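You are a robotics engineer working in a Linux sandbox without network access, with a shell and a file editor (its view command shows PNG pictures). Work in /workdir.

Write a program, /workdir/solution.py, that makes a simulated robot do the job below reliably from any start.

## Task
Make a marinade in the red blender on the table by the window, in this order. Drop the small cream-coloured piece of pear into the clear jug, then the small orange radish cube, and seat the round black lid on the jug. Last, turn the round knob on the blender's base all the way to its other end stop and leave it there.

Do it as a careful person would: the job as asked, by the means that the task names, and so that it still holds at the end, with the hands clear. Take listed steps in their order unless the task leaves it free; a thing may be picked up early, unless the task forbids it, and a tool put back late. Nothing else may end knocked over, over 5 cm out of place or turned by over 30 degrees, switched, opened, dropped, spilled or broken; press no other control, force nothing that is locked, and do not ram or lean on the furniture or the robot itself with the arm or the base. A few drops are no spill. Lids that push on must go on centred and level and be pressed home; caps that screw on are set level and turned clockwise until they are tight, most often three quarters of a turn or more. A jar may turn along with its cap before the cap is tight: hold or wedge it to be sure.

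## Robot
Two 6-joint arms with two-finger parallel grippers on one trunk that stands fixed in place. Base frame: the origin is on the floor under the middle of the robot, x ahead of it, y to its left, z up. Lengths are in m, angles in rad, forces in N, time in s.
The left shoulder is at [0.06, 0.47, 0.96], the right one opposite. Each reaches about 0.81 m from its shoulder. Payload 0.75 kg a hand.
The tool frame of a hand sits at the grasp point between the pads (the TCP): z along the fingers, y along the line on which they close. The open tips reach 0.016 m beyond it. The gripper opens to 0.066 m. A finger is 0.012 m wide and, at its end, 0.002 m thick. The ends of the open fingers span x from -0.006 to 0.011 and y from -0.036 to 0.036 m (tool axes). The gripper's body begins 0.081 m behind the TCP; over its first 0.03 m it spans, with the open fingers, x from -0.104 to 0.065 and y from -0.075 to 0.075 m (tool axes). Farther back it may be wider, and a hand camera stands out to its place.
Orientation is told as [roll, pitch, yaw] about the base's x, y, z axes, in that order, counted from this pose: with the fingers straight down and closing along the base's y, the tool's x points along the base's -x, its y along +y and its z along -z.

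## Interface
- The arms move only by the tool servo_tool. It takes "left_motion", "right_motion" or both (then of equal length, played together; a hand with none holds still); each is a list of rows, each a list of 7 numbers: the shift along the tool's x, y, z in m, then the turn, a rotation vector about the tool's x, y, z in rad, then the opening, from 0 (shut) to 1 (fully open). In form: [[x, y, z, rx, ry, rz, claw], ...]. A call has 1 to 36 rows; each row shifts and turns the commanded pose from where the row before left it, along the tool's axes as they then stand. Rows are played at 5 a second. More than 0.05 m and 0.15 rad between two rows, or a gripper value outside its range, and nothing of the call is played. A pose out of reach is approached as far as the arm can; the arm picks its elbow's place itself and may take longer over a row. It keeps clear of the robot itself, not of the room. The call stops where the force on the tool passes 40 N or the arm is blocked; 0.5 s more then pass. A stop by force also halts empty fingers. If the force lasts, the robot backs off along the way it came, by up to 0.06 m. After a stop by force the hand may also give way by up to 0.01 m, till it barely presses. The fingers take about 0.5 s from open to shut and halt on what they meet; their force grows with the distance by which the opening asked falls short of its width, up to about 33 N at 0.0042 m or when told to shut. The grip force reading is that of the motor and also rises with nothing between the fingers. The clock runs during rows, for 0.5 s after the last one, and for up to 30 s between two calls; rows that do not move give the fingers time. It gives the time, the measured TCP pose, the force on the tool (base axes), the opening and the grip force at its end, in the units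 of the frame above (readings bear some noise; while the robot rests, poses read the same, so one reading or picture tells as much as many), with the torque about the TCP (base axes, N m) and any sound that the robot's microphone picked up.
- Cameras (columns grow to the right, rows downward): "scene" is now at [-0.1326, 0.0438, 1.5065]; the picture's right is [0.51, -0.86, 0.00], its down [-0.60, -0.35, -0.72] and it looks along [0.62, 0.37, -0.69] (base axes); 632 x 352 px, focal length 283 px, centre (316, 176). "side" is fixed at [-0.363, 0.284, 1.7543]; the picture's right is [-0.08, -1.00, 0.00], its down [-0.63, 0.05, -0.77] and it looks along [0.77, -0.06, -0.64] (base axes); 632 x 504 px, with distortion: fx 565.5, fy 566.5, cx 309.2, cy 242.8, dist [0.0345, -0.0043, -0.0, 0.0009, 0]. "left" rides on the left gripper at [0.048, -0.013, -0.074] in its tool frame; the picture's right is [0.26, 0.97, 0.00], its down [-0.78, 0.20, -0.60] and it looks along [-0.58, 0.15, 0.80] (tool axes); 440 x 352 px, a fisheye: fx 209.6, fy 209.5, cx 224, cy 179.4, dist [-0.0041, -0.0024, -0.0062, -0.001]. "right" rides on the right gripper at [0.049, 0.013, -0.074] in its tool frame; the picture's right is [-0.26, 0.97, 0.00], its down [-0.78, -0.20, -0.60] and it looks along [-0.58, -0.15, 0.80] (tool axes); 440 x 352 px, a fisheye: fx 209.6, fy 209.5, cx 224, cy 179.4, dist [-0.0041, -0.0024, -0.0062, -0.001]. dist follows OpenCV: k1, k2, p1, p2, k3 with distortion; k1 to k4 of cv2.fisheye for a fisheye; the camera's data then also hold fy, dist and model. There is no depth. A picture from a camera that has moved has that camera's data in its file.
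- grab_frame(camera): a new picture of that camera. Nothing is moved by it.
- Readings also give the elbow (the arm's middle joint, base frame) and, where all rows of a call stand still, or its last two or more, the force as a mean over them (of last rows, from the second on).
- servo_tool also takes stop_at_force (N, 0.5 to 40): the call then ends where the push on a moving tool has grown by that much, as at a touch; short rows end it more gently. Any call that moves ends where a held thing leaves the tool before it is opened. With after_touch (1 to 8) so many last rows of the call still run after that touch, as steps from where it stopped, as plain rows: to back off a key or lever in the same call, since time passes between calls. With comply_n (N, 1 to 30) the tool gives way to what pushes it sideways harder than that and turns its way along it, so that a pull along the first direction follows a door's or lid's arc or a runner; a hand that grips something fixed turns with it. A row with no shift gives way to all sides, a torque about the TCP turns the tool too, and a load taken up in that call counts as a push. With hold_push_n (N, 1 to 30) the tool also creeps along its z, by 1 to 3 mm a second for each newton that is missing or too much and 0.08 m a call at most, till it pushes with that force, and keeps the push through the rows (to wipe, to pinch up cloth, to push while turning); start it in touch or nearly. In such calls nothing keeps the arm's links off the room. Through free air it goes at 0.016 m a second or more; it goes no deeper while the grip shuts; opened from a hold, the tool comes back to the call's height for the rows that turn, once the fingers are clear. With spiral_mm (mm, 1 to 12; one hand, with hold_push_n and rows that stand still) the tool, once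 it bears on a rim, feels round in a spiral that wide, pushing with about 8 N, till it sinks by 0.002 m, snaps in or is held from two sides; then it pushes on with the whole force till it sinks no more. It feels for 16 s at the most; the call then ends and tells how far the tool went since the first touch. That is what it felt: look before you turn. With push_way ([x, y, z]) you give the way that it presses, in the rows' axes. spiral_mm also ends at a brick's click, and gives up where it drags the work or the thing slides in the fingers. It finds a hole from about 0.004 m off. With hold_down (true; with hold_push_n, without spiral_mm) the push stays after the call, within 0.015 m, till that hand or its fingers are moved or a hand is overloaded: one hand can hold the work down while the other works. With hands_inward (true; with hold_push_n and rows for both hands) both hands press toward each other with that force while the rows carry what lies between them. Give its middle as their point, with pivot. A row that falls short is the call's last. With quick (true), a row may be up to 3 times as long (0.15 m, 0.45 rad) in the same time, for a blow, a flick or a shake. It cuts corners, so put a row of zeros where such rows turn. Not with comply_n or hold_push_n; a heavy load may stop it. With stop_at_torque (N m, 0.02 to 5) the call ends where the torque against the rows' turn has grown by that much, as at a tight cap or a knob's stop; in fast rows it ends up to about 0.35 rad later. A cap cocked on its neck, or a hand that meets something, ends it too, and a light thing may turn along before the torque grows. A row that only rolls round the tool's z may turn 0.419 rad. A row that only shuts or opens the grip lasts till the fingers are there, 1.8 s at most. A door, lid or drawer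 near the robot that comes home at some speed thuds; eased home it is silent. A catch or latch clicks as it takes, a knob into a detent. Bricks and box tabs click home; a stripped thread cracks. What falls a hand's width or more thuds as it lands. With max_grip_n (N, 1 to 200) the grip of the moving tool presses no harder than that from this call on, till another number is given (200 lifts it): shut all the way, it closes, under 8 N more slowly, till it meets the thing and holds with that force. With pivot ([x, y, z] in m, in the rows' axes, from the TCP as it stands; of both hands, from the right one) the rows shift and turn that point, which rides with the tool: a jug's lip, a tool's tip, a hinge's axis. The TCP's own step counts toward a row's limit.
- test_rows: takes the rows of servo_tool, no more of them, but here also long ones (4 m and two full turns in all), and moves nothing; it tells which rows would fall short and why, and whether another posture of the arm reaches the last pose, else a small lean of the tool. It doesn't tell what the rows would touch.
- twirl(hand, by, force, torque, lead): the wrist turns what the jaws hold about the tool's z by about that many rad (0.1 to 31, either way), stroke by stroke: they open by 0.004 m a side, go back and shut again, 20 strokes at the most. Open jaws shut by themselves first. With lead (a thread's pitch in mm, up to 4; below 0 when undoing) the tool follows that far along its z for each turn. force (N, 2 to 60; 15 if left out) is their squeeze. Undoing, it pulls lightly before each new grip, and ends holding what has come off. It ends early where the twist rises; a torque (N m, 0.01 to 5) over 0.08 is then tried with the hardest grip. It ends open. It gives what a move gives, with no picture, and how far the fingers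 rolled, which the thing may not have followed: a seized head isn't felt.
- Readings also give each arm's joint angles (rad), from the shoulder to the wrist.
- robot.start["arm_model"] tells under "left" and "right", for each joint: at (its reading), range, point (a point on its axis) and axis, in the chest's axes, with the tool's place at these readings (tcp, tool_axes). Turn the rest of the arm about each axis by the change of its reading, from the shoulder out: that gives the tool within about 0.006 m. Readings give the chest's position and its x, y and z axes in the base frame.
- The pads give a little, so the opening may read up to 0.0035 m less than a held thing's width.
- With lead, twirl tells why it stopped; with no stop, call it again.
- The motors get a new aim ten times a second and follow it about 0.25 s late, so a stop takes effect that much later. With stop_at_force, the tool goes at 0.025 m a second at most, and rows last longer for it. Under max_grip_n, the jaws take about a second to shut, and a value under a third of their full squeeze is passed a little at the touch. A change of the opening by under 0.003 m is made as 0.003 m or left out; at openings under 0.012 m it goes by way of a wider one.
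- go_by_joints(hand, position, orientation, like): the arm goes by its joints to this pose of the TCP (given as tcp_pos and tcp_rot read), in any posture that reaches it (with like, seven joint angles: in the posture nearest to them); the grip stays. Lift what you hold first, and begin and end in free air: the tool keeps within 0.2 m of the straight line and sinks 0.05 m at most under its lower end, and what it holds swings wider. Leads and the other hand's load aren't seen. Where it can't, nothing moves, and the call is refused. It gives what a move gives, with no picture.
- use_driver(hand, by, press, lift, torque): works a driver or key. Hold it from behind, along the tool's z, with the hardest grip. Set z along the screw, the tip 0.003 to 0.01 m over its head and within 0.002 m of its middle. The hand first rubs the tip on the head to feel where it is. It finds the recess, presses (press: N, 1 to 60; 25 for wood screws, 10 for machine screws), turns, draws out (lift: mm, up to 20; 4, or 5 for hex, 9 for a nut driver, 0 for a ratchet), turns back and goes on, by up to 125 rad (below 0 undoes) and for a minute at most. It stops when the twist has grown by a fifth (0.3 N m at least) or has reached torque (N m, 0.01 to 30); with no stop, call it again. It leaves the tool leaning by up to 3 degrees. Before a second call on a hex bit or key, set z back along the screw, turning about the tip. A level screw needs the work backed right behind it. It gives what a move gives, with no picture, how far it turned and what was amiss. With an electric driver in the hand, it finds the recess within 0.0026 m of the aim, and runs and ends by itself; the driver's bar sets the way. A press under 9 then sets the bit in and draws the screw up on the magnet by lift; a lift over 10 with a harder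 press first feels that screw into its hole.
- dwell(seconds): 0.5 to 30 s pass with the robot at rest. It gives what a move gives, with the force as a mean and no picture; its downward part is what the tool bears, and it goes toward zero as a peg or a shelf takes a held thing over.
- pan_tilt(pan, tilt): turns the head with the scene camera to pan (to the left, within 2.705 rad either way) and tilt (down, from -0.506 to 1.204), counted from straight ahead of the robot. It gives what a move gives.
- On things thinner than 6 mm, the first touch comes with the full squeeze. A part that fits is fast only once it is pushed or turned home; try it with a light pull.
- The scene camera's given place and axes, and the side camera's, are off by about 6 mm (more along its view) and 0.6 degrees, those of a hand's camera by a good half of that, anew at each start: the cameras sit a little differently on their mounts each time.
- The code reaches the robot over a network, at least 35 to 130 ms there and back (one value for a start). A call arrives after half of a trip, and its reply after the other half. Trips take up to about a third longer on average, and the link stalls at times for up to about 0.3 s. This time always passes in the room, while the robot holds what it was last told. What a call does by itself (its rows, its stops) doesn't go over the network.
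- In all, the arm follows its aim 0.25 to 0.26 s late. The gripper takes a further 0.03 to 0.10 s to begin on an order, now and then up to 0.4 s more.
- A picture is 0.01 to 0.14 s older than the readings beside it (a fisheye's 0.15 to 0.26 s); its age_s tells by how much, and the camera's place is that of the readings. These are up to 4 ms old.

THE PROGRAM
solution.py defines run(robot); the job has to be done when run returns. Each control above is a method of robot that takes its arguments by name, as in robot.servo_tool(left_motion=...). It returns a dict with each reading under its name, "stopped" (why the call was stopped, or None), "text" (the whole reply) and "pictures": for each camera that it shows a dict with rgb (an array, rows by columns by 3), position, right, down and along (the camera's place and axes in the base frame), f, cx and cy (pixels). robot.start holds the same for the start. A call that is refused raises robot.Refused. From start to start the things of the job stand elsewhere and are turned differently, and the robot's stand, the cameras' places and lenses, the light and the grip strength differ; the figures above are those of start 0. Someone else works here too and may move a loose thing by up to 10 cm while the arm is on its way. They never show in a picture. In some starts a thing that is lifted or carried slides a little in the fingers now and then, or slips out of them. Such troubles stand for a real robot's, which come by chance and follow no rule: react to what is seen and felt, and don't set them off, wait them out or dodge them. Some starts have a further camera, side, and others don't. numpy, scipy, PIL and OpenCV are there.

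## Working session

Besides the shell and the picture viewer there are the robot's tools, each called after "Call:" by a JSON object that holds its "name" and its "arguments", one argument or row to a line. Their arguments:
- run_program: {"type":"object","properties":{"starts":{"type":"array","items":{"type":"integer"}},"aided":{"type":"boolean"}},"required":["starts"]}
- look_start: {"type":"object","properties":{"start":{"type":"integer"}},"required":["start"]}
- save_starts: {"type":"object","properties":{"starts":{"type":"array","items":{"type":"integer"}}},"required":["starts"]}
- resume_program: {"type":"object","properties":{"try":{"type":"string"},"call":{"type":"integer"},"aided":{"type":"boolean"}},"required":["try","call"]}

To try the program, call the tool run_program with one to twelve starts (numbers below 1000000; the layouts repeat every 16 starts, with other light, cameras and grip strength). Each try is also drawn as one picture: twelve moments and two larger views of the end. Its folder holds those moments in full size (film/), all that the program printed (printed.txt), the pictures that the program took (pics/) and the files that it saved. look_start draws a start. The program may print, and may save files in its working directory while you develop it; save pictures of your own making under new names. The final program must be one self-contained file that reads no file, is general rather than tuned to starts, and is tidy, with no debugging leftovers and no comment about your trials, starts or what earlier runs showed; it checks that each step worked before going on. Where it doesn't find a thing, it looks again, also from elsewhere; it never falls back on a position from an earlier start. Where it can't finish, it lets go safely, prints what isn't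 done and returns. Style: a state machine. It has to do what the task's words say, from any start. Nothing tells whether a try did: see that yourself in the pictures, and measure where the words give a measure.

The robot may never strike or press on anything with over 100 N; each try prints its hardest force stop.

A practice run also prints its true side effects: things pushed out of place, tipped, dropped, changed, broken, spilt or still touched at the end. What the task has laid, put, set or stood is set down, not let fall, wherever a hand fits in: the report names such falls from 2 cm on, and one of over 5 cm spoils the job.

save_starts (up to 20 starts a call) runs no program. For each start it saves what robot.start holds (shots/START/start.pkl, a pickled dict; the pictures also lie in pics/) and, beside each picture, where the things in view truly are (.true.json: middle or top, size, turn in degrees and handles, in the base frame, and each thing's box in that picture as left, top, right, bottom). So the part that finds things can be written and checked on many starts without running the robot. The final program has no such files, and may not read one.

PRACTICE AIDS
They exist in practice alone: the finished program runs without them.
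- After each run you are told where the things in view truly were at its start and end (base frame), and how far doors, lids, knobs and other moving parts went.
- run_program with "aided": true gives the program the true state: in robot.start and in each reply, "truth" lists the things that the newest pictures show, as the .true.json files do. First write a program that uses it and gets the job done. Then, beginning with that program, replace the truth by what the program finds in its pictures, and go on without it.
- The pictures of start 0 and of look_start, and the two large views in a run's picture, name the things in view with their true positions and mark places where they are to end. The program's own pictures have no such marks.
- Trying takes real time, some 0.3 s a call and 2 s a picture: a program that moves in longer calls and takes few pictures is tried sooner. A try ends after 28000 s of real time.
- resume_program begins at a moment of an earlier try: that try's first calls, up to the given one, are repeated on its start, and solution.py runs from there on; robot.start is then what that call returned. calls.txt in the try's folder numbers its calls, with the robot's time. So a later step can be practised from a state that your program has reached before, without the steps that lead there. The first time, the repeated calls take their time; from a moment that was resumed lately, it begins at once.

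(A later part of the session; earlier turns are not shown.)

```bash
cd /workdir && cat src/d_kin.py src/e_arm.py
```

```text
# ---------------------------------------------------------------------------------------------
# Kinematics. A posture is (waist, shoulder, elbow, forearm roll, wrist pitch, wrist roll).
# ---------------------------------------------------------------------------------------------
SHOULDER = {"left": np.array([0.06, 0.47, 0.96]), "right": np.array([0.06, -0.47, 0.96])}
UPPER_ARM, FOREARM, HAND, CRANK = 0.3059, 0.30, 0.1997, 0.1961
LOWEST = np.array([-2.0, -1.5, 0.38, -2.9, -1.72, -2.9])
HIGHEST = np.array([2.0, 1.17, 2.98, 2.9, 2.08, 2.9])
FINGERS_DOWN = np.diag([-1.0, 1.0, -1.0])
FLANGE = np.array([[0.0, 0.0, 1.0], [0.0, 1.0, 0.0], [-1.0, 0.0, 0.0]])
FULL_OPENING = 0.066


def about(axis, angle):
    angle = np.asarray(angle, float)
    a, b = (axis + 1) % 3, (axis + 2) % 3
    matrix = np.zeros(angle.shape + (3, 3))
    matrix[..., axis, axis] = 1
    matrix[..., a, a] = matrix[..., b, b] = np.cos(angle)
    matrix[..., b, a] = np.sin(angle)
    matrix[..., a, b] = -np.sin(angle)
    return matrix


def aimed(yaw, tilt):
    """The tool's axes with the fingers raised by tilt from straight down toward yaw."""
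    return about(2, yaw) @ about(1, -tilt) @ FINGERS_DOWN


def forward(side, q):
    """The TCP, the tool's axes, the elbow and the wrist of one posture or of many."""
    q = np.moveaxis(np.asarray(q, float), -1, 0)
    waist = about(2, q[0])
    forearm = waist @ about(1, q[1] + q[2] - np.pi / 2)
    elbow = SHOULDER[side] + UPPER_ARM * (waist @ about(1, q[1] + CRANK))[..., 2]
    wrist = elbow + FOREARM * forearm[..., 0]
    rot = forearm @ about(0, q[3]) @ about(1, q[4]) @ about(0, q[5]) @ FLANGE
    return wrist + HAND * rot[..., 2], rot, elbow, wrist


def postures(side, pos, rot):
    """The postures within the joints' ranges that give this pose."""
    wrist = pos - HAND * rot[:, 2] - SHOULDER[side]
    cosine = (wrist @ wrist - UPPER_ARM ** 2 - FOREARM ** 2) / (2 * UPPER_ARM * FOREARM)
    if abs(cosine) > 1:
        return []
    bend = np.arccos(cosine)
    lean = np.arctan2(norm(wrist[:2]), wrist[2]) - np.arctan2(FOREARM * np.sin(bend), UPPER_ARM + FOREARM * cosine)
    arm = [bearing(wrist), lean - CRANK, bend + CRANK]
    rest = (about(2, arm[0]) @ about(1, arm[1] + arm[2] - np.pi / 2)).T @ rot @ FLANGE.T
    found = [np.array(arm + [np.arctan2(s * rest[1, 0], -s * rest[2, 0]), s * np.arccos(np.clip(rest[0, 0], -1, 1)),
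                             np.arctan2(s * rest[0, 1], s * rest[0, 2])]) for s in (1, -1)]
    return [q for q in found if within_range(q)]


def within_range(q):
    return bool(np.all(q >= LOWEST) and np.all(q <= HIGHEST))


def jacobian(side, q):
    """How the tool turns and shifts with each joint."""
    pos, rot = forward(side, np.vstack([q, q + 1e-5 * np.eye(6)]))[:2]
    return np.vstack([turn_of(rot[1:] @ rot[0].T).T, (pos[1:] - pos[0]).T]) / 1e-5


def posture_near(side, pos, rot, q):
    """The posture next to q for this pose; near a straight wrist the turn gives way, not the place."""
    weight = np.array([1, 1, 1, 10, 10, 10])
    start = q = np.array(q, float)
    for _ in range(8):
        now, axes = forward(side, q)[:2]
        slope = jacobian(side, q) * weight[:, None]
        miss = np.concatenate([turn_of(rot @ axes.T), pos - now]) * weight
        step = np.linalg.solve(slope.T @ slope + 0.002 * np.eye(6), slope.T @ miss - 0.002 * (q - start))
        q = q + step * min(1.0, 0.5 / (np.abs(step).max() + 1e-9))
        if np.abs(step).max() < 1e-4:
            break
    return q


def between(first, last, step=0.05):
    count = max(1, int(np.ceil(np.abs(last - first).max() / step)))
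    return first + np.linspace(0, 1, count + 1)[:, None] * (last - first)


def through(stops, step=0.05):
    return np.concatenate([[stops[0]]] + [between(a, b, step)[1:] for a, b in zip(stops, stops[1:])])


def paced(side, path, pace):
    """Postures along a path, one for each row, that start and end gently; pace is in m a row."""
    pos, rot = forward(side, path)[:2]
    swing = norm(turn_of(rot[1:] @ rot[:-1].transpose(0, 2, 1)))
    steps = np.max([norm(np.diff(pos, axis=0)), 0.25 * swing, 0.25 * np.abs(np.diff(path, axis=0)).max(1)], 0)
    length = np.concatenate([[0], np.cumsum(steps + 1e-9)])
    count = int(np.ceil(length[-1] / pace)) + 2
    speed = np.minimum(1, np.minimum(np.arange(1, count + 1) / 2.5, np.arange(count, 0, -1) / 3.5))
    marks = np.cumsum(speed) / speed.sum() * length[-1]
    return np.stack([np.interp(marks, length, joint) for joint in path.T], -1)


# ---------------------------------------------------------------------------------------------
# The robot's body as a set of balls (x, y, z, radius)
# ---------------------------------------------------------------------------------------------
FINGER_BALLS = np.array([(0.003, 0.001, 0.011, 0.006), (0.003, 0.003, 0.001, 0.008), (0.003, 0.007, -0.012, 0.012),
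                         (0.003, 0.012, -0.028, 0.016), (0.003, 0.017, -0.046, 0.02), (0.002, 0.022, -0.066, 0.022)])
HAND_BALLS = np.array(
    [(0.0, y, -0.1, 0.03) for y in (-0.058, -0.029, 0.029, 0.058)]
    + [(0.0, 0.0, z, 0.038) for z in (-0.115, -0.145, -0.175)]
    + [(-0.05, 0.0, -0.115, 0.024), (-0.088, 0.0, -0.104, 0.032), (-0.092, 0.0, -0.125, 0.03),
       (0.035, 0.0, -0.098, 0.022), (0.05, 0.013, -0.084, 0.017), (0.05, -0.013, -0.084, 0.017)])
FINGERS = np.s_[:2 * len(FINGER_BALLS)]
LINK_RADII = np.array([0.045, 0.058, 0.058, 0.045, 0.04, 0.04, 0.04, 0.048, 0.045, 0.045, 0.045])


def tool_balls(opening):
    finger = FINGER_BALLS + (0, opening / 2, 0, 0)
    return np.concatenate([finger, finger * (1, -1, 1, 1), HAND_BALLS])


def body_balls(side, path, balls):
    """The centres and radii of these balls on the tool, then of the arm's links, along a path."""
    pos, rot, elbow, wrist = forward(side, path)
    on_tool = pos[:, None] + np.einsum("nij,kj->nki", rot, balls[:, :3])
    forearm = wrist[:, None] + np.linspace(0, 1, 8)[:, None] * (elbow - wrist)[:, None]
    upper_arm = elbow[:, None] + np.linspace(0.2, 0.6, 3)[:, None] * (SHOULDER[side] - elbow)[:, None]
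    return np.concatenate([on_tool, forearm, upper_arm], 1), np.concatenate([balls[:, 3], LINK_RADII])


# ---------------------------------------------------------------------------------------------
# An arm with soft joints, whose errors are learned from its camera
# ---------------------------------------------------------------------------------------------
class Arm:
    """Postures and poses are true ones in the cloth's frame, unless called reading or command."""

    # Reading less command after a joint has moved backward and forward, and its growth with the reach.
    LAG = np.array([[0.003, 0.009, 0.004, 0.002, 0.005, 0.003], [-0.003, -0.007, -0.007, -0.002, -0.002, -0.003]])
    SAG = np.array([[0.0, 0.097, 0.025, 0.0, 0.0, 0.0], [0.0, 0.031, 0.017, 0.0, 0.0, 0.0]])
    # The errors: the joints' zeros, the arm's place, the camera's place and turn on the hand.
    ZERO, PLACE, MOUNT, MOUNT_TURN = np.s_[0:6], np.s_[6:9], np.s_[9:12], np.s_[12:15]
    SPREAD = np.array([0.013, 0.008, 0.008, 0.045, 0.04, 0.05, 0.009, 0.007, 0.002] + [0.004] * 3 + [0.005] * 3)
    WOBBLE = np.diag([0.002] * 3 + [0.0007] * 3) ** 2
    FAST, SLOW, CREEP = 0.03, 0.012, 0.005

    def __init__(self, robot, side):
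        self.robot, self.side = robot, side
        self.errors, self.doubt = np.zeros(15), np.diag(self.SPREAD ** 2)
        self.sightings = []
        self.lag, self.way = self.LAG.copy(), np.zeros(6, int)
        self.command = self.mount = None
        self.note(robot.start)
        self.claw = min(1.0, self.width / FULL_OPENING)
        self.load = np.zeros((0, 4))
        self.rest = self.reading.copy()

    def note(self, reply):
        angles = np.array(reply[self.side + "_joint angles"])[[0, 1, 3, 4, 5, 6]]
        mirror = -1 if self.side == "left" else 1
        rot = Rotation.from_euler("xyz", reply[self.side + "_tcp_rot"]).as_matrix() @ FINGERS_DOWN
        self.reading = posture_near(self.side, np.array(reply[self.side + "_tcp_pos"]), rot,
                                    angles * (mirror, 1, 1, mirror, 1, mirror))
        self.width = reply[self.side + "_grip_width"]
        self.reply = reply

    def posture(self):
        return self.reading + self.errors[self.ZERO]

    def pose(self, posture=None):
        pos, rot = forward(self.side, self.posture() if posture is None else posture)[:2]
        return pos + self.errors[self.PLACE], rot

    def postures(self, pos, rot):
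        return postures(self.side, pos - self.errors[self.PLACE], rot)

    def posture_for(self, pos, rot, near):
        return posture_near(self.side, pos - self.errors[self.PLACE], rot, near)

    def balls(self, path=None, opening=None):
        """The balls that cover the fingers, the hand, its load and the links, along a path."""
        on_tool = np.concatenate([tool_balls(self.width if opening is None else opening), self.load])
        centres, radii = body_balls(self.side, self.posture()[None] if path is None else path, on_tool)
        return centres + self.errors[self.PLACE], radii

    # -- seeing -------------------------------------------------------------------------------
    def camera(self, reading, errors):
        pos, rot = forward(self.side, reading + errors[self.ZERO])[:2]
        return (pos + errors[self.PLACE] + rot @ (self.mount[0] + errors[self.MOUNT]),
                rot @ turn(errors[self.MOUNT_TURN]) @ self.mount[1])

    def picture(self):
        """The hand camera's view from where the arm is thought to be."""
        view = View(self.robot.grab_frame(camera=self.side)["pictures"][self.side])
        if self.mount is None:
            pos, rot = forward(self.side, self.reading)[:2]
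            self.mount = (view.pos - pos) @ rot, rot.T @ view.rot
        return view.placed(*self.camera(self.reading, self.errors))

    def register(self, view, cloth):
        """The view as the cloth places it, if that shows, with its covariance; else None."""
        moved = [self.camera(self.reading, self.errors + 1e-5 * e) for e in np.eye(15)]
        slope = np.array([np.append(turn_of(rot @ view.rot.T), pos - view.pos) for pos, rot in moved]).T / 1e-5
        expected = slope @ self.doubt @ slope.T + np.diag([0.015] * 3 + [0.006] * 3) ** 2
        return cloth.register(view, expected)

    def learn(self, view, covariance):
        """Fits the arm's errors to all the places where its camera has been found, this one included."""
        self.sightings.append((self.reading, view.pos, view.rot, np.linalg.inv(np.linalg.cholesky(covariance + self.WOBBLE))))
        readings, places, axes, scales = map(np.array, zip(*self.sightings))

        def misfit(errors):
            pos, rot = self.camera(readings, errors)
            miss = np.hstack([turn_of(axes @ rot.transpose(0, 2, 1)), places - pos])
            return np.append(np.einsum("nij,nj->ni", scales, miss), errors / self.SPREAD)

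        fit = least_squares(misfit, self.errors, x_scale=self.SPREAD, loss="soft_l1", f_scale=2.0)
        self.errors, self.doubt = fit.x, np.linalg.inv(fit.jac.T @ fit.jac)

    # -- moving -------------------------------------------------------------------------------
    def leading(self, reading):
        """The command that leaves the joints at this reading, given the way that each has come."""
        pos, _, elbow, wrist = forward(self.side, reading)
        reach = (0.4 * elbow + 0.33 * wrist + 0.27 * pos - SHOULDER[self.side]) @ heading(reading[0])
        return reading - (self.lag + reach * self.SAG)[self.way, np.arange(6)]

    def synchronise(self):
        """Makes the commanded pose a known one, by a move to where the arm is."""
        self.command = self.leading(self.reading)
        pos, rot = forward(self.side, self.command)[:2]
        angles = Rotation.from_matrix(rot @ FINGERS_DOWN).as_euler("xyz")
        with contextlib.suppress(self.robot.Refused):
            self.note(self.robot.go_by_joints(hand=self.side, position=pos.tolist(), orientation=angles.tolist(),
                                              like=list(self.reply[self.side + "_joint angles"])))

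    def play(self, rows, **options):
        for first in range(0, len(rows), 36):
            self.note(self.robot.servo_tool(**{self.side + "_motion": rows[first:first + 36]}, **options))
            if self.reply["stopped"]:
                self.command = None
                return False
        return True

    def rows(self, commands):
        """The rows that take the commanded pose through these postures."""
        rows = []
        for first, last in zip(commands, commands[1:]):
            for count in itertools.count(1):
                pos, rot = forward(self.side, np.linspace(first, last, count + 1))[:2]
                shift = np.einsum("nij,ni->nj", rot[:-1], np.diff(pos, axis=0))
                swing = turn_of(rot[:-1].transpose(0, 2, 1) @ rot[1:])
                if norm(shift).max() < 0.048 and norm(swing).max() < 0.145:
                    break
            rows += np.hstack([shift, swing, np.full((count, 1), self.claw)]).tolist()
        return rows

    def follow(self, path, pace, free=True):
        """Takes the joints along a path, leading each by its friction. False if it was stopped."""
        joints = np.arange(6)
        if self.command is None:
            self.synchronise()
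        aim, moved, commands = self.reading, np.zeros(6, bool), [self.command]
        for reading in paced(self.side, np.vstack([aim, path - self.errors[self.ZERO]]), pace):
            ahead = (reading - aim) * (2 * self.way - 1)
            going = (ahead > np.where(moved, 0, 0.001)) | (ahead < -0.002)
            self.way = np.where(going, reading > aim, self.way).astype(int)
            aim = np.where(going, reading, aim)
            moved |= going
            commands.append(np.where(moved, self.leading(aim), self.command))
        self.command = commands[-1]
        done = self.play(self.rows(commands))
        if done and free:
            miss = moved * np.clip(self.reading - aim, -0.012, 0.012)
            self.lag[self.way, joints] += 0.6 * miss
            self.lag[1 - self.way, joints] += 0.2 * miss
        return done

    def line(self, pos, rot):
        """The path on which the TCP goes straight to a pose."""
        here, axes = self.pose()
        swing = turn_of(rot @ axes.T)
        path = [self.posture()]
        for share in np.linspace(0, 1, 2 + int(norm(pos - here) / 0.02 + norm(swing) / 0.1))[1:]:
            path.append(self.posture_for(here + share * (pos - here), turn(share * swing) @ axes, path[-1]))

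    def settle(self, goal, within=0.0015, tries=3):
        """Takes up what a move has left of the way to a posture."""
        for _ in range(tries):
            (here, axes), (pos, rot) = self.pose(), self.pose(goal)
            if norm(pos - here) < within and norm(turn_of(rot @ axes.T)) < 12 * within:
                break
            if not self.follow(goal[None], self.SLOW):
                return False
        return True

    def wait(self):
        self.play([[0.0] * 6 + [self.claw]])

    def grip(self, opening, force=None):
        """Sets the fingers' opening (m) and gives them the time to get there."""
        self.claw = float(np.clip(opening / FULL_OPENING, 0, 1))
        self.play([[0.0] * 6 + [self.claw]] * 3, **({"max_grip_n": force} if force else {}))
        return self.width

    def holds(self):
        return self.claw == 0 and self.width > 0.012
```

```bash
cd /workdir && cat src/f_room.py src/g_poses.py
```

```text
# ---------------------------------------------------------------------------------------------
# Keeping clear
# ---------------------------------------------------------------------------------------------
def posts(foot, shapes):
    """Upright cylinders (x, y, radius, low, high) from shapes (radius, low, high) over a foot."""
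    return np.array([(foot[0], foot[1], radius, foot[2] + low, foot[2] + high) for radius, low, high in shapes])


def inside_out(*excess):
    """The signed distance to a solid, from how far a point lies beyond each of its bounds."""
    excess = np.stack(excess, -1)
    return norm(np.maximum(excess, 0)) + np.minimum(excess.max(-1), 0)


class Room:
    """What stands in the arms' way, as upright cylinders under the things' names."""

    SHELF = (0.18, 0.63, 0.835)
    MARGIN = 0.035

    def __init__(self, arms):
        self.arms = arms
        self.things = {"robot": np.concatenate([posts(at_height(s, 0.8), [(0.075, 0, 0.1), (0.055, 0, 0.2)])
                                                for s in SHOULDER.values()]
                                               + [posts((-0.1, 0, 0.8), [(0.12, 0, 0.85)])])}
        self.random = np.random.default_rng(0)

    def clearance(self, arm, path, opening=None, handled=()):
        """The least free space round the arm at each posture; fingers and load may touch what is handled."""
        centres, radii = arm.balls(path, opening)
        x, y, z = np.moveaxis(centres, -1, 0)
        gaps = {"table": z - TABLE_Z,
                "shelf": inside_out(x - self.SHELF[0], np.abs(y) - self.SHELF[1], z - self.SHELF[2])}
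        for name, shapes in self.things.items():
            px, py, radius, low, high = shapes.T[..., None, None]
            gaps[name] = inside_out(np.hypot(x - px, y - py) - radius, np.maximum(z - high, low - z)).min(0)
        gaps["robot"][:, -3:] = 1
        for other in self.arms:
            if other is not arm:
                others, sizes = other.balls()
                near = norm(others[0] - centres.mean((0, 1))) < 0.2 + norm(centres - centres.mean((0, 1))).max()
                if near.any():
                    gaps["arm"] = (norm(centres[:, :, None] - others[0, near]) - sizes[near]).min(-1)
        load = np.s_[len(radii) - len(LINK_RADII) - len(arm.load):-len(LINK_RADII)]
        for name in set(handled) & set(gaps):
            gaps[name][:, FINGERS] = gaps[name][:, load] = 1
        return (np.min(list(gaps.values()), 0) - radii).min(1)

    def route(self, arm, goal, allowed=None):
        """A free path to a posture, or None. Next to its ends it may be as tight as they are.

        allowed tells of places whether the TCP may pass there.
        """
        start = arm.posture()
        ends = np.array([start, goal])
        tight, places = self.clearance(arm, ends), arm.pose(ends)[0]

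        def free(path, margin):
            passed = arm.pose(path)[0]
            needed = np.minimum(margin, (tight - 0.003 + 0.2 * norm(passed[:, None] - places)).min(1))
            return (self.clearance(arm, path) >= needed) & (allowed(passed) if allowed else True)

        if free(between(start, goal), self.MARGIN).all():
            return between(start, goal)
        for margin, spread in ((self.MARGIN, 0.3), (0.025, 0.45), (0.015, 0.6)):
            # Stops on the way keep the hand's slope as far as they can, and always with a load.
            aside = self.random.normal(0, spread, (400, 6)) * (0.5, 1, 1, 0, 0, 0) * self.random.uniform(0.2, 1.5, (400, 1))
            aside[:, 4] = -aside[:, 1] - aside[:, 2]
            stops = start + np.clip(self.random.uniform(-0.2, 1.2, (400, 1)), 0, 1) * (goal - start) + aside
            stops = stops[[within_range(q) for q in stops]] if len(arm.load) else np.clip(stops, LOWEST, HIGHEST)
            stops = np.vstack([ends, stops[free(stops, margin + 0.005)][:120]])
            spots = np.hstack([arm.pose(stops)[0] * (1.5, 1.5, 1), 0.1 * stops])
            cost = norm(spots[:, None] - spots) + 0.05
            for _ in range(400):
                length, previous = dijkstra(cost, indices=1, return_predecessors=True)
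                if np.isinf(length[0]):
                    break
                chain = [0]
                while chain[-1] != 1:
                    chain.append(previous[chain[-1]])
                blocked = [(a, b) for a, b in zip(chain, chain[1:]) if not free(between(stops[a], stops[b]), margin).all()]
                if not blocked:
                    return through(stops[chain])
                for a, b in blocked:
                    cost[a, b] = cost[b, a] = 0
        return None

    def strain(self, arm, path, opening=None, handled=()):
        """How awkward a series of postures is; infinite if it is out of range or touches something."""
        gap = self.clearance(arm, path, opening, handled).min()
        room = np.minimum(path - LOWEST, HIGHEST - path).min(0)
        if gap < 0.004 or room.min() < 0:
            return np.inf
        twist = np.abs(path[:, [3, 5]]).max(0) @ (0.3, 0.1)
        stretch = 2 * max(0, 1.0 - path[:, 2].min())
        return 60 * max(0, 0.025 - gap) + 3 * np.maximum(0, 0.25 - room).sum() + twist + stretch

    def plans(self, arm, options, opening=None, handled=()):
        """The ways in which the arm can take these options (cost, poses, tag), the least awkward first."""
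        found = []
        for cost, poses, tag in sorted(options, key=lambda option: option[0]):
            while found and found[0].cost <= cost:
                yield found.pop(0)
            for first in arm.postures(*poses[0]):
                path = [first]
                for pose in poses[1:]:
                    path += sorted(arm.postures(*pose), key=lambda q: norm(q - path[-1]))[:1]
                if len(path) == len(poses) and np.abs(np.diff(path + path[-1:], axis=0)).max() < 1.0:
                    total = cost + 0.05 * norm(first - arm.posture()) + self.strain(arm, np.array(path), opening, handled)
                    if np.isfinite(total):
                        found.append(Plan(total, arm, np.array(path), poses, tag))
                        found.sort(key=lambda plan: plan.cost)
        yield from found

    def best(self, arm, options, opening=None, handled=()):
        return next(self.plans(arm, options, opening, handled), None)


def blender_posts(blender):
    foot, front, side = blender.foot, heading(blender.facing), heading(blender.facing + np.pi / 2)
    return {"base": posts(foot, [(0.086, 0, 0.075), (0.08, 0, 0.11), (0.07, 0, 0.135), (0.058, 0, 0.22)]),
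            "dial": posts(foot + 0.092 * front, [(0.018, 0.068, 0.102)]),
            "jug": posts(foot, [(0.063, 0.22, 0.28), (0.069, 0.28, 0.355)]),
            "handle": np.concatenate([posts(foot + reach * side, [(0.02, 0.215, 0.34)]) for reach in (0.08, 0.104)])}


def lid_posts(foot):
    return posts(foot, [(0.072, 0, 0.024), (0.026, 0, 0.04)])


# ---------------------------------------------------------------------------------------------
# Ways to hold the hand, as options (cost, poses, tag) for Room.choose
# ---------------------------------------------------------------------------------------------
PINCH = np.array([0.0025, 0.0, 0.009])
LOW_CORNER = np.array([0.011, 0.0, 0.016])
HIGH_CORNER = np.array([-0.006, 0.0, 0.016])
LENS = np.array([0.048, 0.0, -0.074])
KNOB_GRIP = 0.0245 * UP


def looks_down(target, distances, yaws):
    """The camera sees the target as nearly from above as may be; earlier distances are preferred."""
    for (rank, distance), yaw, tilt, lead in itertools.product(
            enumerate(distances), yaws, np.radians([-20, -10, 0, 10, 20, 30]), np.radians([10, 22])):
        rot = aimed(yaw, tilt)
        sight = rot @ (-np.sin(lead), 0.0, np.cos(lead))
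        yield 2 * (tilt + lead) ** 2 - 0.5 * lead + 0.15 * rank, [(target - distance * sight - rot @ LENS, rot)], None


def looks_across(arm, target):
    """The camera sees the target from the side, with the table behind it."""
    inward = 1 if arm.side == "right" else -1
    for distance, height, tilt, swing in itertools.product(
            (0.28, 0.35, 0.45, 0.55, 0.7), (0.06, 0.12), np.radians([20, 35, 50]), np.radians([-15, 0, 15, 30])):
        yaw = bearing(target - SHOULDER[arm.side]) + inward * swing
        yield 3 * distance + 0.5 * tilt - 0.3 * swing, [(target - distance * heading(yaw) + height * UP, aimed(yaw, tilt))], None


def piece_grasps(kind, centre, yaw):
    for quarter, skew, tilt in itertools.product(range(4), np.radians([0, 15, -15, 30, -30]),
                                                 np.radians([0, 15, -15, 30, -30, 45, 55])):
        rot = aimed(yaw + quarter * np.pi / 2 + skew, tilt)
        pos = at_height(centre - rot @ PINCH, TABLE_Z + 0.004 - min((rot @ LOW_CORNER)[2], (rot @ HIGH_CORNER)[2]))
        cost = 0.8 * abs(tilt) + 3 * abs(skew) + 0.3 * (kind == "pear" and quarter % 2)
        yield cost, [(pos - 0.06 * rot[:, 2], rot), (pos, rot)], None


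def poses_over(arm, point, held, tilts, lifts, swings=(0, 15, -15, 30, -30)):
    """A point of the tool (held) at these heights over a point, the fingers pointing away from the shoulder."""
    for tilt, swing in itertools.product(tilts, np.radians(swings)):
        rot = aimed(bearing(point - SHOULDER[arm.side]) + swing, tilt)
        yield 0.3 * abs(tilt) + abs(swing), [(point + lift * UP - rot @ held, rot) for lift in lifts], tilt


def lid_grasps(arm, foot, tilts):
    return poses_over(arm, foot + KNOB_GRIP, LOW_CORNER, tilts, (0.06, 0), (0, 15, -15, 30, -30, 50, -50))


def dial_strokes(blender):
    """The fingers come from above at a slant, and swing with the dial round its axis."""
    point, axis = blender.disc + 0.004 * blender.outward, -blender.outward
    for slant, sweep, middle, back in itertools.product(
            np.radians([25, 35, 45, 55]), np.radians([70, 48, 36]), np.radians([0, 20, -20]), (0.05, 0.025)):
        level = aimed(blender.facing + np.pi, np.pi / 2 - blender.DIAL_RISE - slant)
        turned = [turn((middle + share * sweep) * axis) @ level for share in (-0.5, -0.25, 0, 0.25, 0.5)]
        poses = [(point - rot @ HIGH_CORNER, rot) for rot in turned]
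        before, after = ((pos - back * rot[:, 2] + (0.05 - back) * UP, rot) for pos, rot in (poses[0], poses[-1]))
        yield 0.6 * slant - 0.5 * sweep + 0.5 * abs(middle) - 4 * back, [before] + poses + [after], sweep
```

```bash
cd /workdir && cat src/h_job.py; cat build.py exp/log.py exp/skip.py
```

```text
# ---------------------------------------------------------------------------------------------
# The workplace: what is known of it, and the ways to look and move in it
# ---------------------------------------------------------------------------------------------
class Trouble(Exception):
    """A step didn't work."""


class Workplace:
    HEAD_DOUBT = np.diag([0.017] * 3 + [0.011] * 3) ** 2

    def __init__(self, robot):
        self.robot = robot
        self.arms = [Arm(robot, side) for side in SHOULDER]
        self.room = Room(self.arms)
        self.cloth = self.blender = self.head = None
        self.recent = []

    def other(self, arm):
        return self.arms[arm is self.arms[0]]

    def place_blender(self, blender):
        self.blender = blender
        self.room.things.update(blender_posts(blender))

    # -- looking ------------------------------------------------------------------------------
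    def without_arms(self, view, holder=None):
        for arm in self.arms:
            centres, radii = arm.balls()
            part = FINGERS if arm is holder else np.r_[:len(radii) - len(LINK_RADII) - len(arm.load), -len(LINK_RADII):0]
            view.hide_balls(centres[0, part], radii[part])
        return view

    def overview(self):
        """A picture of the scene camera, placed by the cloth once that has been found."""
        view = View(self.robot.grab_frame(camera="scene")["pictures"]["scene"])
        return self.without_arms(view.placed(*self.head) if self.head else view)

    def look(self, arm):
        """A picture of a hand's camera; where it shows the cloth, the arm learns from it."""
        arm.wait(1)
        view = self.without_arms(arm.picture(), arm)
        fit = arm.register(view, self.cloth)
        if fit is None:
            return view
        view, covariance = fit
        if len(arm.sightings) < 2:
            # The checks are all alike, so the blender has to tell which is which.
            shifted = [view.placed(view.pos + self.cloth.axes @ shift * CHECK, view.rot)
                       for shift in itertools.product((0, -1, 1), repeat=2)]
            view = max(shifted, key=lambda other: self.blender.agreement(other) + 12 * (other is shifted[0]))
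        arm.learn(view, covariance)
        self.cloth.extend(view)
        return view

    def look_down(self, arms, target, distances, yaws=np.radians(np.arange(0, 360, 30))):
        """A view of the target from above, by whichever arm does it best; None if none can."""
        choice = self.room.choose(arms, looks_down(target, distances, yaws))
        if choice is None:
            return None
        self.go(choice[0], choice[1][0])
        return self.look(choice[0])

    def calibrate(self, arm):
        """Looks at the cloth with the wrist rolled in different ways, if the arm hasn't yet; gives the views."""
        views = []
        spots = self.spots()
        front = self.blender.foot + 0.2 * heading(self.blender.facing)
        cost = (norm(spots - front) + 2 * np.maximum(0, 0.08 - self.cloth.margin(spots))
                + 3 * np.maximum(0, norm(spots - SHOULDER[arm.side]) - 0.58))
        spots = spots[np.argsort(cost)[:12]]
        for roll in np.radians([0, 80, -80, 40, -40]):
            if len(arm.sightings) >= 3:
                break
            choice = self.room.choose([arm], [
                (cost + 0.1 * rank, poses, tag) for rank, spot in enumerate(spots) for cost, poses, tag
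                in looks_down(spot, (0.28, 0.22), [bearing(spot - SHOULDER[arm.side]) + roll])])
            if choice:
                self.go(arm, choice[1][0])
                views.append(self.look(arm))
        if not arm.sightings:
            raise Trouble(f"the {arm.side} hand's camera doesn't make out the cloth")
        return views

    def spots(self, spacing=1):
        """Places on the table round the blender."""
        points = self.cloth.grid(self.blender.foot, self.cloth.REACH, 1)[0][::spacing, ::spacing].reshape(-1, 3)
        return points[(self.cloth.margin(points) > 0) & (norm(points - self.blender.foot) > 0.13)]

    def update_blender(self, views):
        """Finds the blender anew, which may have been moved, unless the arms hide it."""
        views = [view for view in views if view.shows(self.blender.foot + rings(BASE_PROFILE, 12)).mean() > 0.6]
        if not views:
            return
        for foot, reach in [(self.blender.foot, 0.01)] + [(Blender.spot(view), 0.04) for view in views]:
            if foot is not None:
                blender, agree = Blender.fit(views, foot, self.blender.facing, reach)
                if agree > 0.33:
                    return self.place_blender(blender)
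        raise Trouble("the blender doesn't show")

    # -- moving -------------------------------------------------------------------------------
    def go(self, arm, goal, carrying=False):
        """Takes the arm to a posture by a free way, which with a load leads over the table if it can."""
        path = None
        if carrying:
            least = min(0.04, self.cloth.margin(arm.pose(np.array([arm.posture(), goal]))[0]).min() - 0.005)
            path = self.room.route(arm, goal, lambda places: self.cloth.margin(places) > least)
        if path is None:
            path = self.room.route(arm, goal)
        if path is None:
            raise Trouble(f"the {arm.side} arm finds no free way")
        if not arm.in_step:
            arm.synchronise()
        if not (arm.follow(path, arm.FAST) and arm.settle(goal)):
            raise Trouble(f"the {arm.side} arm was stopped: {arm.reply['stopped']}")

    def slide(self, arm, pos, rot=None, pace=Arm.SLOW, free=True):
        """Takes the TCP straight to a pose; if the way is not free, it presses as it falls short."""
        path = arm.line(pos, rot)
        if not (arm.follow(path, pace, free) and (not free or arm.settle(path[-1]))):
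            raise Trouble(f"the {arm.side} hand was stopped: {arm.reply['stopped']}")

    def park(self, arm):
        """Folds the arm as it was at first, turned away from the blender if that is near."""
        outward = np.array([1 if arm.side == "left" else -1, 0, 0, 0, 0, 0])
        choices = arm.rest + np.array([0, 0.4, -0.4, 0.8, 1.2])[:, None] * outward
        room = norm(arm.pose(choices)[0] - self.blender.mouth)
        goal = choices[np.argmax(np.minimum(room, 0.27))]
        if norm(goal - arm.posture()) > 0.2:
            self.go(arm, goal)


# ---------------------------------------------------------------------------------------------
# The job
# ---------------------------------------------------------------------------------------------
class Job(Workplace):
    """Each state is a method that returns the next state."""

    PIECE_OPENING = 0.052
    LID_TILTS = np.radians(np.arange(25, 70, 5))
    SEATED = -0.013 * UP

    def __init__(self, robot):
        super().__init__(robot)
        self.todo = ["pear", "radish", "lid", "dial"]
        self.arm = self.piece = self.lid = self.held = self.tilt = None
        self.views = []
        self.setbacks = 0

    def run(self):
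        state = self.survey
        while state:
            print(state.__name__, self.arms[0].reply['time'], self.arms[1].reply['time'])
            try:
                state = state()
            except Trouble as trouble:
                print(trouble)
                self.setbacks += 1
                if self.setbacks > 3 or self.todo[0] != "lid":
                    raise
                self.arm.load = np.zeros((0, 4))
                state = self.find_lid

    def carriers(self):
        """The arms that reach over the jug."""
        return [arm for arm in self.arms if self.room.choose([arm], self.drops(arm))]

    def drops(self, arm):
        for lift in (0.02, 0.03, 0.045):
            for cost, poses, tag in poses_over(arm, self.blender.mouth, PINCH, np.radians(np.arange(20, 80, 10)), [lift]):
                yield cost + 10 * lift, poses, tag

    def place_lid(self, foot):
        self.lid = foot
        self.room.things["lid"] = lid_posts(foot)

    def bare(self, view):
        """The view without the blender and the lid."""
        view = copy.copy(view)
        view.open = view.open.copy()
        self.blender.hide(view)
        if self.lid is not None:
            view.hide(self.lid + rings(LID_PROFILE, 24), 1)
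        return view

    # -- the survey ---------------------------------------------------------------------------
    def survey(self):
        view = self.overview()
        foot = Blender.spot(view)
        self.cloth = Cloth.find(view, foot)
        view = self.cloth.register(view, self.HEAD_DOUBT)[0]
        self.head = view.pos, view.rot
        self.cloth.extend(view)
        blender, agree = Blender.fit([view], Blender.spot(view), reach=0.04)
        self.place_blender(blender)
        foot, agree = find_lid(self.bare(view), self.cloth)
        if agree > 0.35:
            self.place_lid(foot)
        self.views = [view]
        return self.find_piece

    # -- the pieces ---------------------------------------------------------------------------
    def find_piece(self):
        kind, arms = self.todo[0], self.carriers()
        arms.sort(key=lambda arm: apart(self.blender.foot, SHOULDER[arm.side]))
        self.park(self.other(arms[0]))
        self.views += self.calibrate(arms[0])
        leads = [match for view in self.views for match in find_piece(self.bare(view), self.cloth, kind) if match[0] > 0.4]
        if kind == "pear":
            score, centre, _ = max((match for view in self.views for match in find_piece(self.bare(view), self.cloth, "radish")),
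                                   key=lambda match: match[0])
            if score > 0.55:
                self.room.things["radish"] = posts(at_height(centre, TABLE_Z), [(0.016, 0, 0.02)])
        else:
            self.room.things.pop("radish", None)
        self.views = []
        spots = list(self.spots(3))
        for _ in range(20):
            if leads:
                target = max(leads, key=lambda match: match[0])[1]
            elif spots:
                target = min(spots, key=lambda spot: norm(spot - arms[0].pose()[0]))
            else:
                break
            view = self.look_down(arms, target, (0.2, 0.25, 0.16))
            leads = [lead for lead in leads if apart(lead[1], target) > 0.03]
            spots = [spot for spot in spots if apart(spot, target) > 0.08]
            if view is not None:
                self.views.append(view)
                matches = [match for match in find_piece(self.bare(view), self.cloth, kind, target + 0.003 * UP) if match[0] > 0.55]
                print(kind, target, [(round(m[0], 2), m[1]) for m in matches], view.registered)
                if matches and apart(matches[0][1], target) < 0.015:
                    self.piece = matches[0]
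                    return self.pick_piece
                leads += matches
        raise Trouble(f"the {kind} doesn't show")

    def pick_piece(self):
        kind = self.todo[0]
        _, centre, yaw = self.piece
        arms = self.carriers()
        options = list(piece_grasps(kind, centre, yaw))
        choice = (self.room.choose([arm for arm in arms if arm.sightings], options, self.PIECE_OPENING, ["table"])
                  or self.room.choose(arms, options, self.PIECE_OPENING, ["table"]))
        if choice is None:
            raise Trouble(f"no hand gets at the {kind}")
        arm, path, _ = choice
        self.arm = arm
        self.park(self.other(arm))
        self.calibrate(arm)
        pos, rot = arm.pose(path[1])
        arm.grip(self.PIECE_OPENING)
        self.go(arm, path[0])
        view = self.look(arm)
        match = find_piece(self.bare(view), self.cloth, kind, centre)[0]
        print('standoff', round(match[0], 2), (match[1] - centre) * 1000, view.registered, 'tilt', np.degrees(np.arccos(-rot[2, 2])))
        if match[0] > 0.55 and apart(match[1], centre) > 0.012:
            self.views = [view]
            return self.find_piece
        self.slide(arm, pos, rot)
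        width = arm.grip(0, 5)
        print('width', width, arm.reply[arm.side + '_grip_force'], (arm.pose()[0] - pos) * 1000)
        self.slide(arm, *arm.pose(path[0]))
        if not 0.014 < arm.width < 0.038:
            arm.grip(FULL_OPENING)
            return self.find_piece
        return self.drop_piece

    def drop_piece(self):
        arm = self.arm
        for _ in range(3):
            choice = self.room.choose([arm], self.drops(arm))
            self.go(arm, choice[1][0], carrying=True)
            mouth = self.blender.mouth
            self.update_blender([self.overview()])
            if apart(mouth, self.blender.mouth) < 0.01:
                break
        print('over jug', arm.width, np.degrees(choice[2]), arm.pose()[0] - self.blender.mouth)
        arm.grip(0.045, 200)
        self.overview()
        self.todo.pop(0)
        return self.find_piece if self.todo[0] in PIECE_SIZE else self.find_lid

    # -- the lid ------------------------------------------------------------------------------
    def find_lid(self):
        arm = min(self.arms, key=lambda arm: apart(self.lid, SHOULDER[arm.side]))
        self.park(self.other(arm))
        arm.grip(FULL_OPENING)
        self.calibrate(arm)
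        target = self.lid
        for _ in range(4):
            view = self.look_down([arm], target + 0.015 * UP, (0.2, 0.24, 0.17))
            self.blender.hide(view)
            foot, agree = find_lid(view, self.cloth)
            print('lid', foot, agree, view.registered)
            self.place_lid(foot)
            if agree > 0.4 and apart(foot, target) < 0.025:
                return self.pick_lid
            target = foot
        raise Trouble("the lid doesn't show")

    def seatings(self, arm, tilts):
        return poses_over(arm, self.blender.mouth + KNOB_GRIP, LOW_CORNER, tilts, (0.03, -0.02))

    def pick_lid(self):
        choices = []
        for arm, tilt in itertools.product(self.arms, self.LID_TILTS):
            seating = self.room.choose([arm], self.seatings(arm, [tilt]), 0.05, ["jug"])
            grasp = seating and self.room.choose([arm], lid_grasps(arm, self.lid, [tilt]), FULL_OPENING, ["lid"])
            if grasp:
                cost = (self.room.strain(arm, seating[1], 0.05, ["jug"]) + self.room.strain(arm, grasp[1], FULL_OPENING, ["lid"])
                        + 0.5 * tilt + 0.3 * (not arm.sightings))
                choices.append((cost, grasp))
        print([(round(float(c), 2), g[0].side, round(np.degrees(g[2]))) for c, g in choices])
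        if not choices:
            raise Trouble("relay")
        arm, path, self.tilt = min(choices, key=lambda choice: choice[0])[1]
        self.arm = arm
        self.park(self.other(arm))
        self.calibrate(arm)
        pos, rot = arm.pose(path[1])
        arm.grip(FULL_OPENING)
        self.go(arm, path[0])
        self.look(arm)
        self.overview()
        self.slide(arm, pos + 0.008 * UP, rot)
        self.slide(arm, pos - 0.002 * UP, rot, arm.CREEP, free=False)
        print('touch', (arm.pose()[0] - pos) * 1000, arm.reply[arm.side + '_force'])
        width = arm.grip(0, 200)
        print('width', width, (arm.pose()[0] - pos) * 1000, arm.reply[arm.side + '_force'])
        if not 0.044 < width < 0.054:
            arm.grip(FULL_OPENING)
            self.slide(arm, *arm.pose(path[0]))
            return self.find_lid
        pos, rot = arm.pose()
        self.held = (self.lid - pos) @ rot * (1, 0, 1)
        flange = [(0.058 * point + 0.012 * UP) @ rot for point in circle(UP, 12)]
        arm.load = np.array([(*(self.held + point), 0.016) for point in flange])
        del self.room.things["lid"]
        self.slide(arm, *arm.pose(path[0]))
        self.look(arm)
        return self.seat_lid

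    def seat_lid(self):
        arm, watcher = self.arm, self.other(self.arm)
        self.update_blender([self.overview()])
        choice = self.room.choose([arm], poses_over(arm, self.blender.mouth, self.held, [self.tilt], (0.03, 0.01, -0.015)), None, ["jug", "handle"])
        self.go(arm, choice[1][0], carrying=True)
        watch = self.room.choose([watcher], looks_across(watcher, self.blender.mouth))
        self.go(watcher, watch[1][0])
        self.slide(arm, *arm.pose(choice[1][1]))
        self.look(watcher), self.overview(), self.look(arm)
        pos, rot = arm.pose(choice[1][2])
        self.slide(arm, pos, rot, arm.CREEP, free=False)
        print('down', (arm.pose()[0] - pos) * 1000, arm.reply[arm.side + '_force'])
        self.slide(arm, pos - 0.012 * UP, rot, arm.CREEP, free=False)
        print('pressed', (arm.pose()[0] - pos) * 1000, arm.reply[arm.side + '_force'])
        self.look(watcher), self.overview()
        arm.grip(FULL_OPENING)
        arm.load = np.zeros((0, 4))
        self.place_lid(self.blender.mouth + self.SEATED)
        self.slide(arm, *arm.pose(choice[1][0]))
        self.park(arm)
        self.look(watcher), self.overview()
        self.todo.pop(0)
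        return self.turn_dial

    # -- the dial -----------------------------------------------------------------------------
    def turn_dial(self):
        for arm in self.arms:
            self.park(arm)
        self.update_blender([self.overview()])
        arm, path, sweep = self.room.choose(self.arms, dial_strokes(self.blender), 0.05, ["dial", "base"])
        self.calibrate(arm)
        arm.grip(0.05)
        self.go(arm, path[0])
        self.update_blender([self.look(arm), self.overview()])
        arm, path, sweep = self.room.choose([arm], dial_strokes(self.blender), 0.05, ["dial", "base"])
        print('dial', arm.side, np.degrees(sweep), np.degrees(np.arccos(-arm.pose(path[3])[1][:, 2] @ self.blender.outward)))
        self.go(arm, path[0])
        self.slide(arm, *arm.pose(path[1]))
        for stroke in range(int(np.ceil(2.35 / sweep))):
            if stroke:
                arm.follow(through(path[5:0:-1]), arm.SLOW)
                arm.settle(path[1])
            print('width', arm.grip(0, 12), (arm.pose()[0] - arm.pose(path[1])[0]) * 1000)
            done = arm.follow(through(path[1:6]), arm.SLOW, free=False)
            print('stroke', done, arm.width, (arm.posture() - path[5]).round(3), arm.reply[arm.side + '_ft_torque'])
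            arm.grip(0.05)
            self.look(arm)
        self.slide(arm, *arm.pose(path[6]))
        self.look(arm)
        self.park(arm)
        self.todo.pop(0)


def run(robot):
    Job(robot).run()
import glob,sys
s=''.join(open(f).read() for f in sorted(glob.glob('/workdir/src/*.py')))
for t in sys.argv[1:]: s+='\n\n'+open(t).read()
open('/workdir/solution.py','w').write(s); compile(s,'solution.py','exec'); print(len(s.splitlines()),'lines')
import pickle, time, traceback, inspect
np.set_printoptions(precision=4,suppress=True,linewidth=200)
LOG=[]
def _wrap(name):
    f=getattr(Workplace,name)
    def g(self,*a,**k):
        v=f(self,*a,**k); fr=[x.function for x in inspect.stack()[1:5]]
        tr=getattr(self.robot,'_truth',None)
        LOG.append(dict(tag=(a[0].side if a else 'scene')+' '+fr[0],stack=fr,rgb=v.rgb.astype(np.uint8),open=v.open>0.5,view={k:x for k,x in v.__dict__.items() if k not in('rgb','open')},
            truth=tr,arms={r.side:(r.pose(),r.width) for r in self.arms},blender=self.blender and (self.blender.foot,self.blender.facing),held=getattr(self,'held',None),arm=self.arm and self.arm.side,time=max(r.reply['time'] for r in self.arms)))
        return v
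    setattr(Workplace,name,g)
_wrap('look'); _wrap('overview')
class Spy:
    def __init__(s,r): s.r=r; s.start=r.start; s.Refused=r.Refused; s._truth=r.start.get('truth')
    def __getattr__(s,n):
        f=getattr(s.r,n)
        def g(**k):
            o=f(**k)
            if n=='grab_frame': s._truth=o.get('truth')
            if o.get('stopped'): print('   !! stopped',n,o['stopped'],o.get('time'))
            for l in o.get('text','').splitlines():
                if 'sound' in l.lower() or 'heard' in l.lower(): print('   ~',o.get('time'),l)
            return o
        return g
def run(robot):
    job=Job(Spy(robot))
    try: job.run()
    except Exception: traceback.print_exc(); print(traceback.format_exc())
    finally:
        print('cpu %.0f'%time.process_time(),[(a.side,(a.errors*1000).round(0).astype(int).tolist()) for a in job.arms])
        pickle.dump((LOG,job.cloth.__dict__),open('log.pkl','wb'))
_sv=Job.survey
def _survey(self):
    _sv(self); self.todo=['lid','dial']; return self.find_lid
Job.survey=_survey
```

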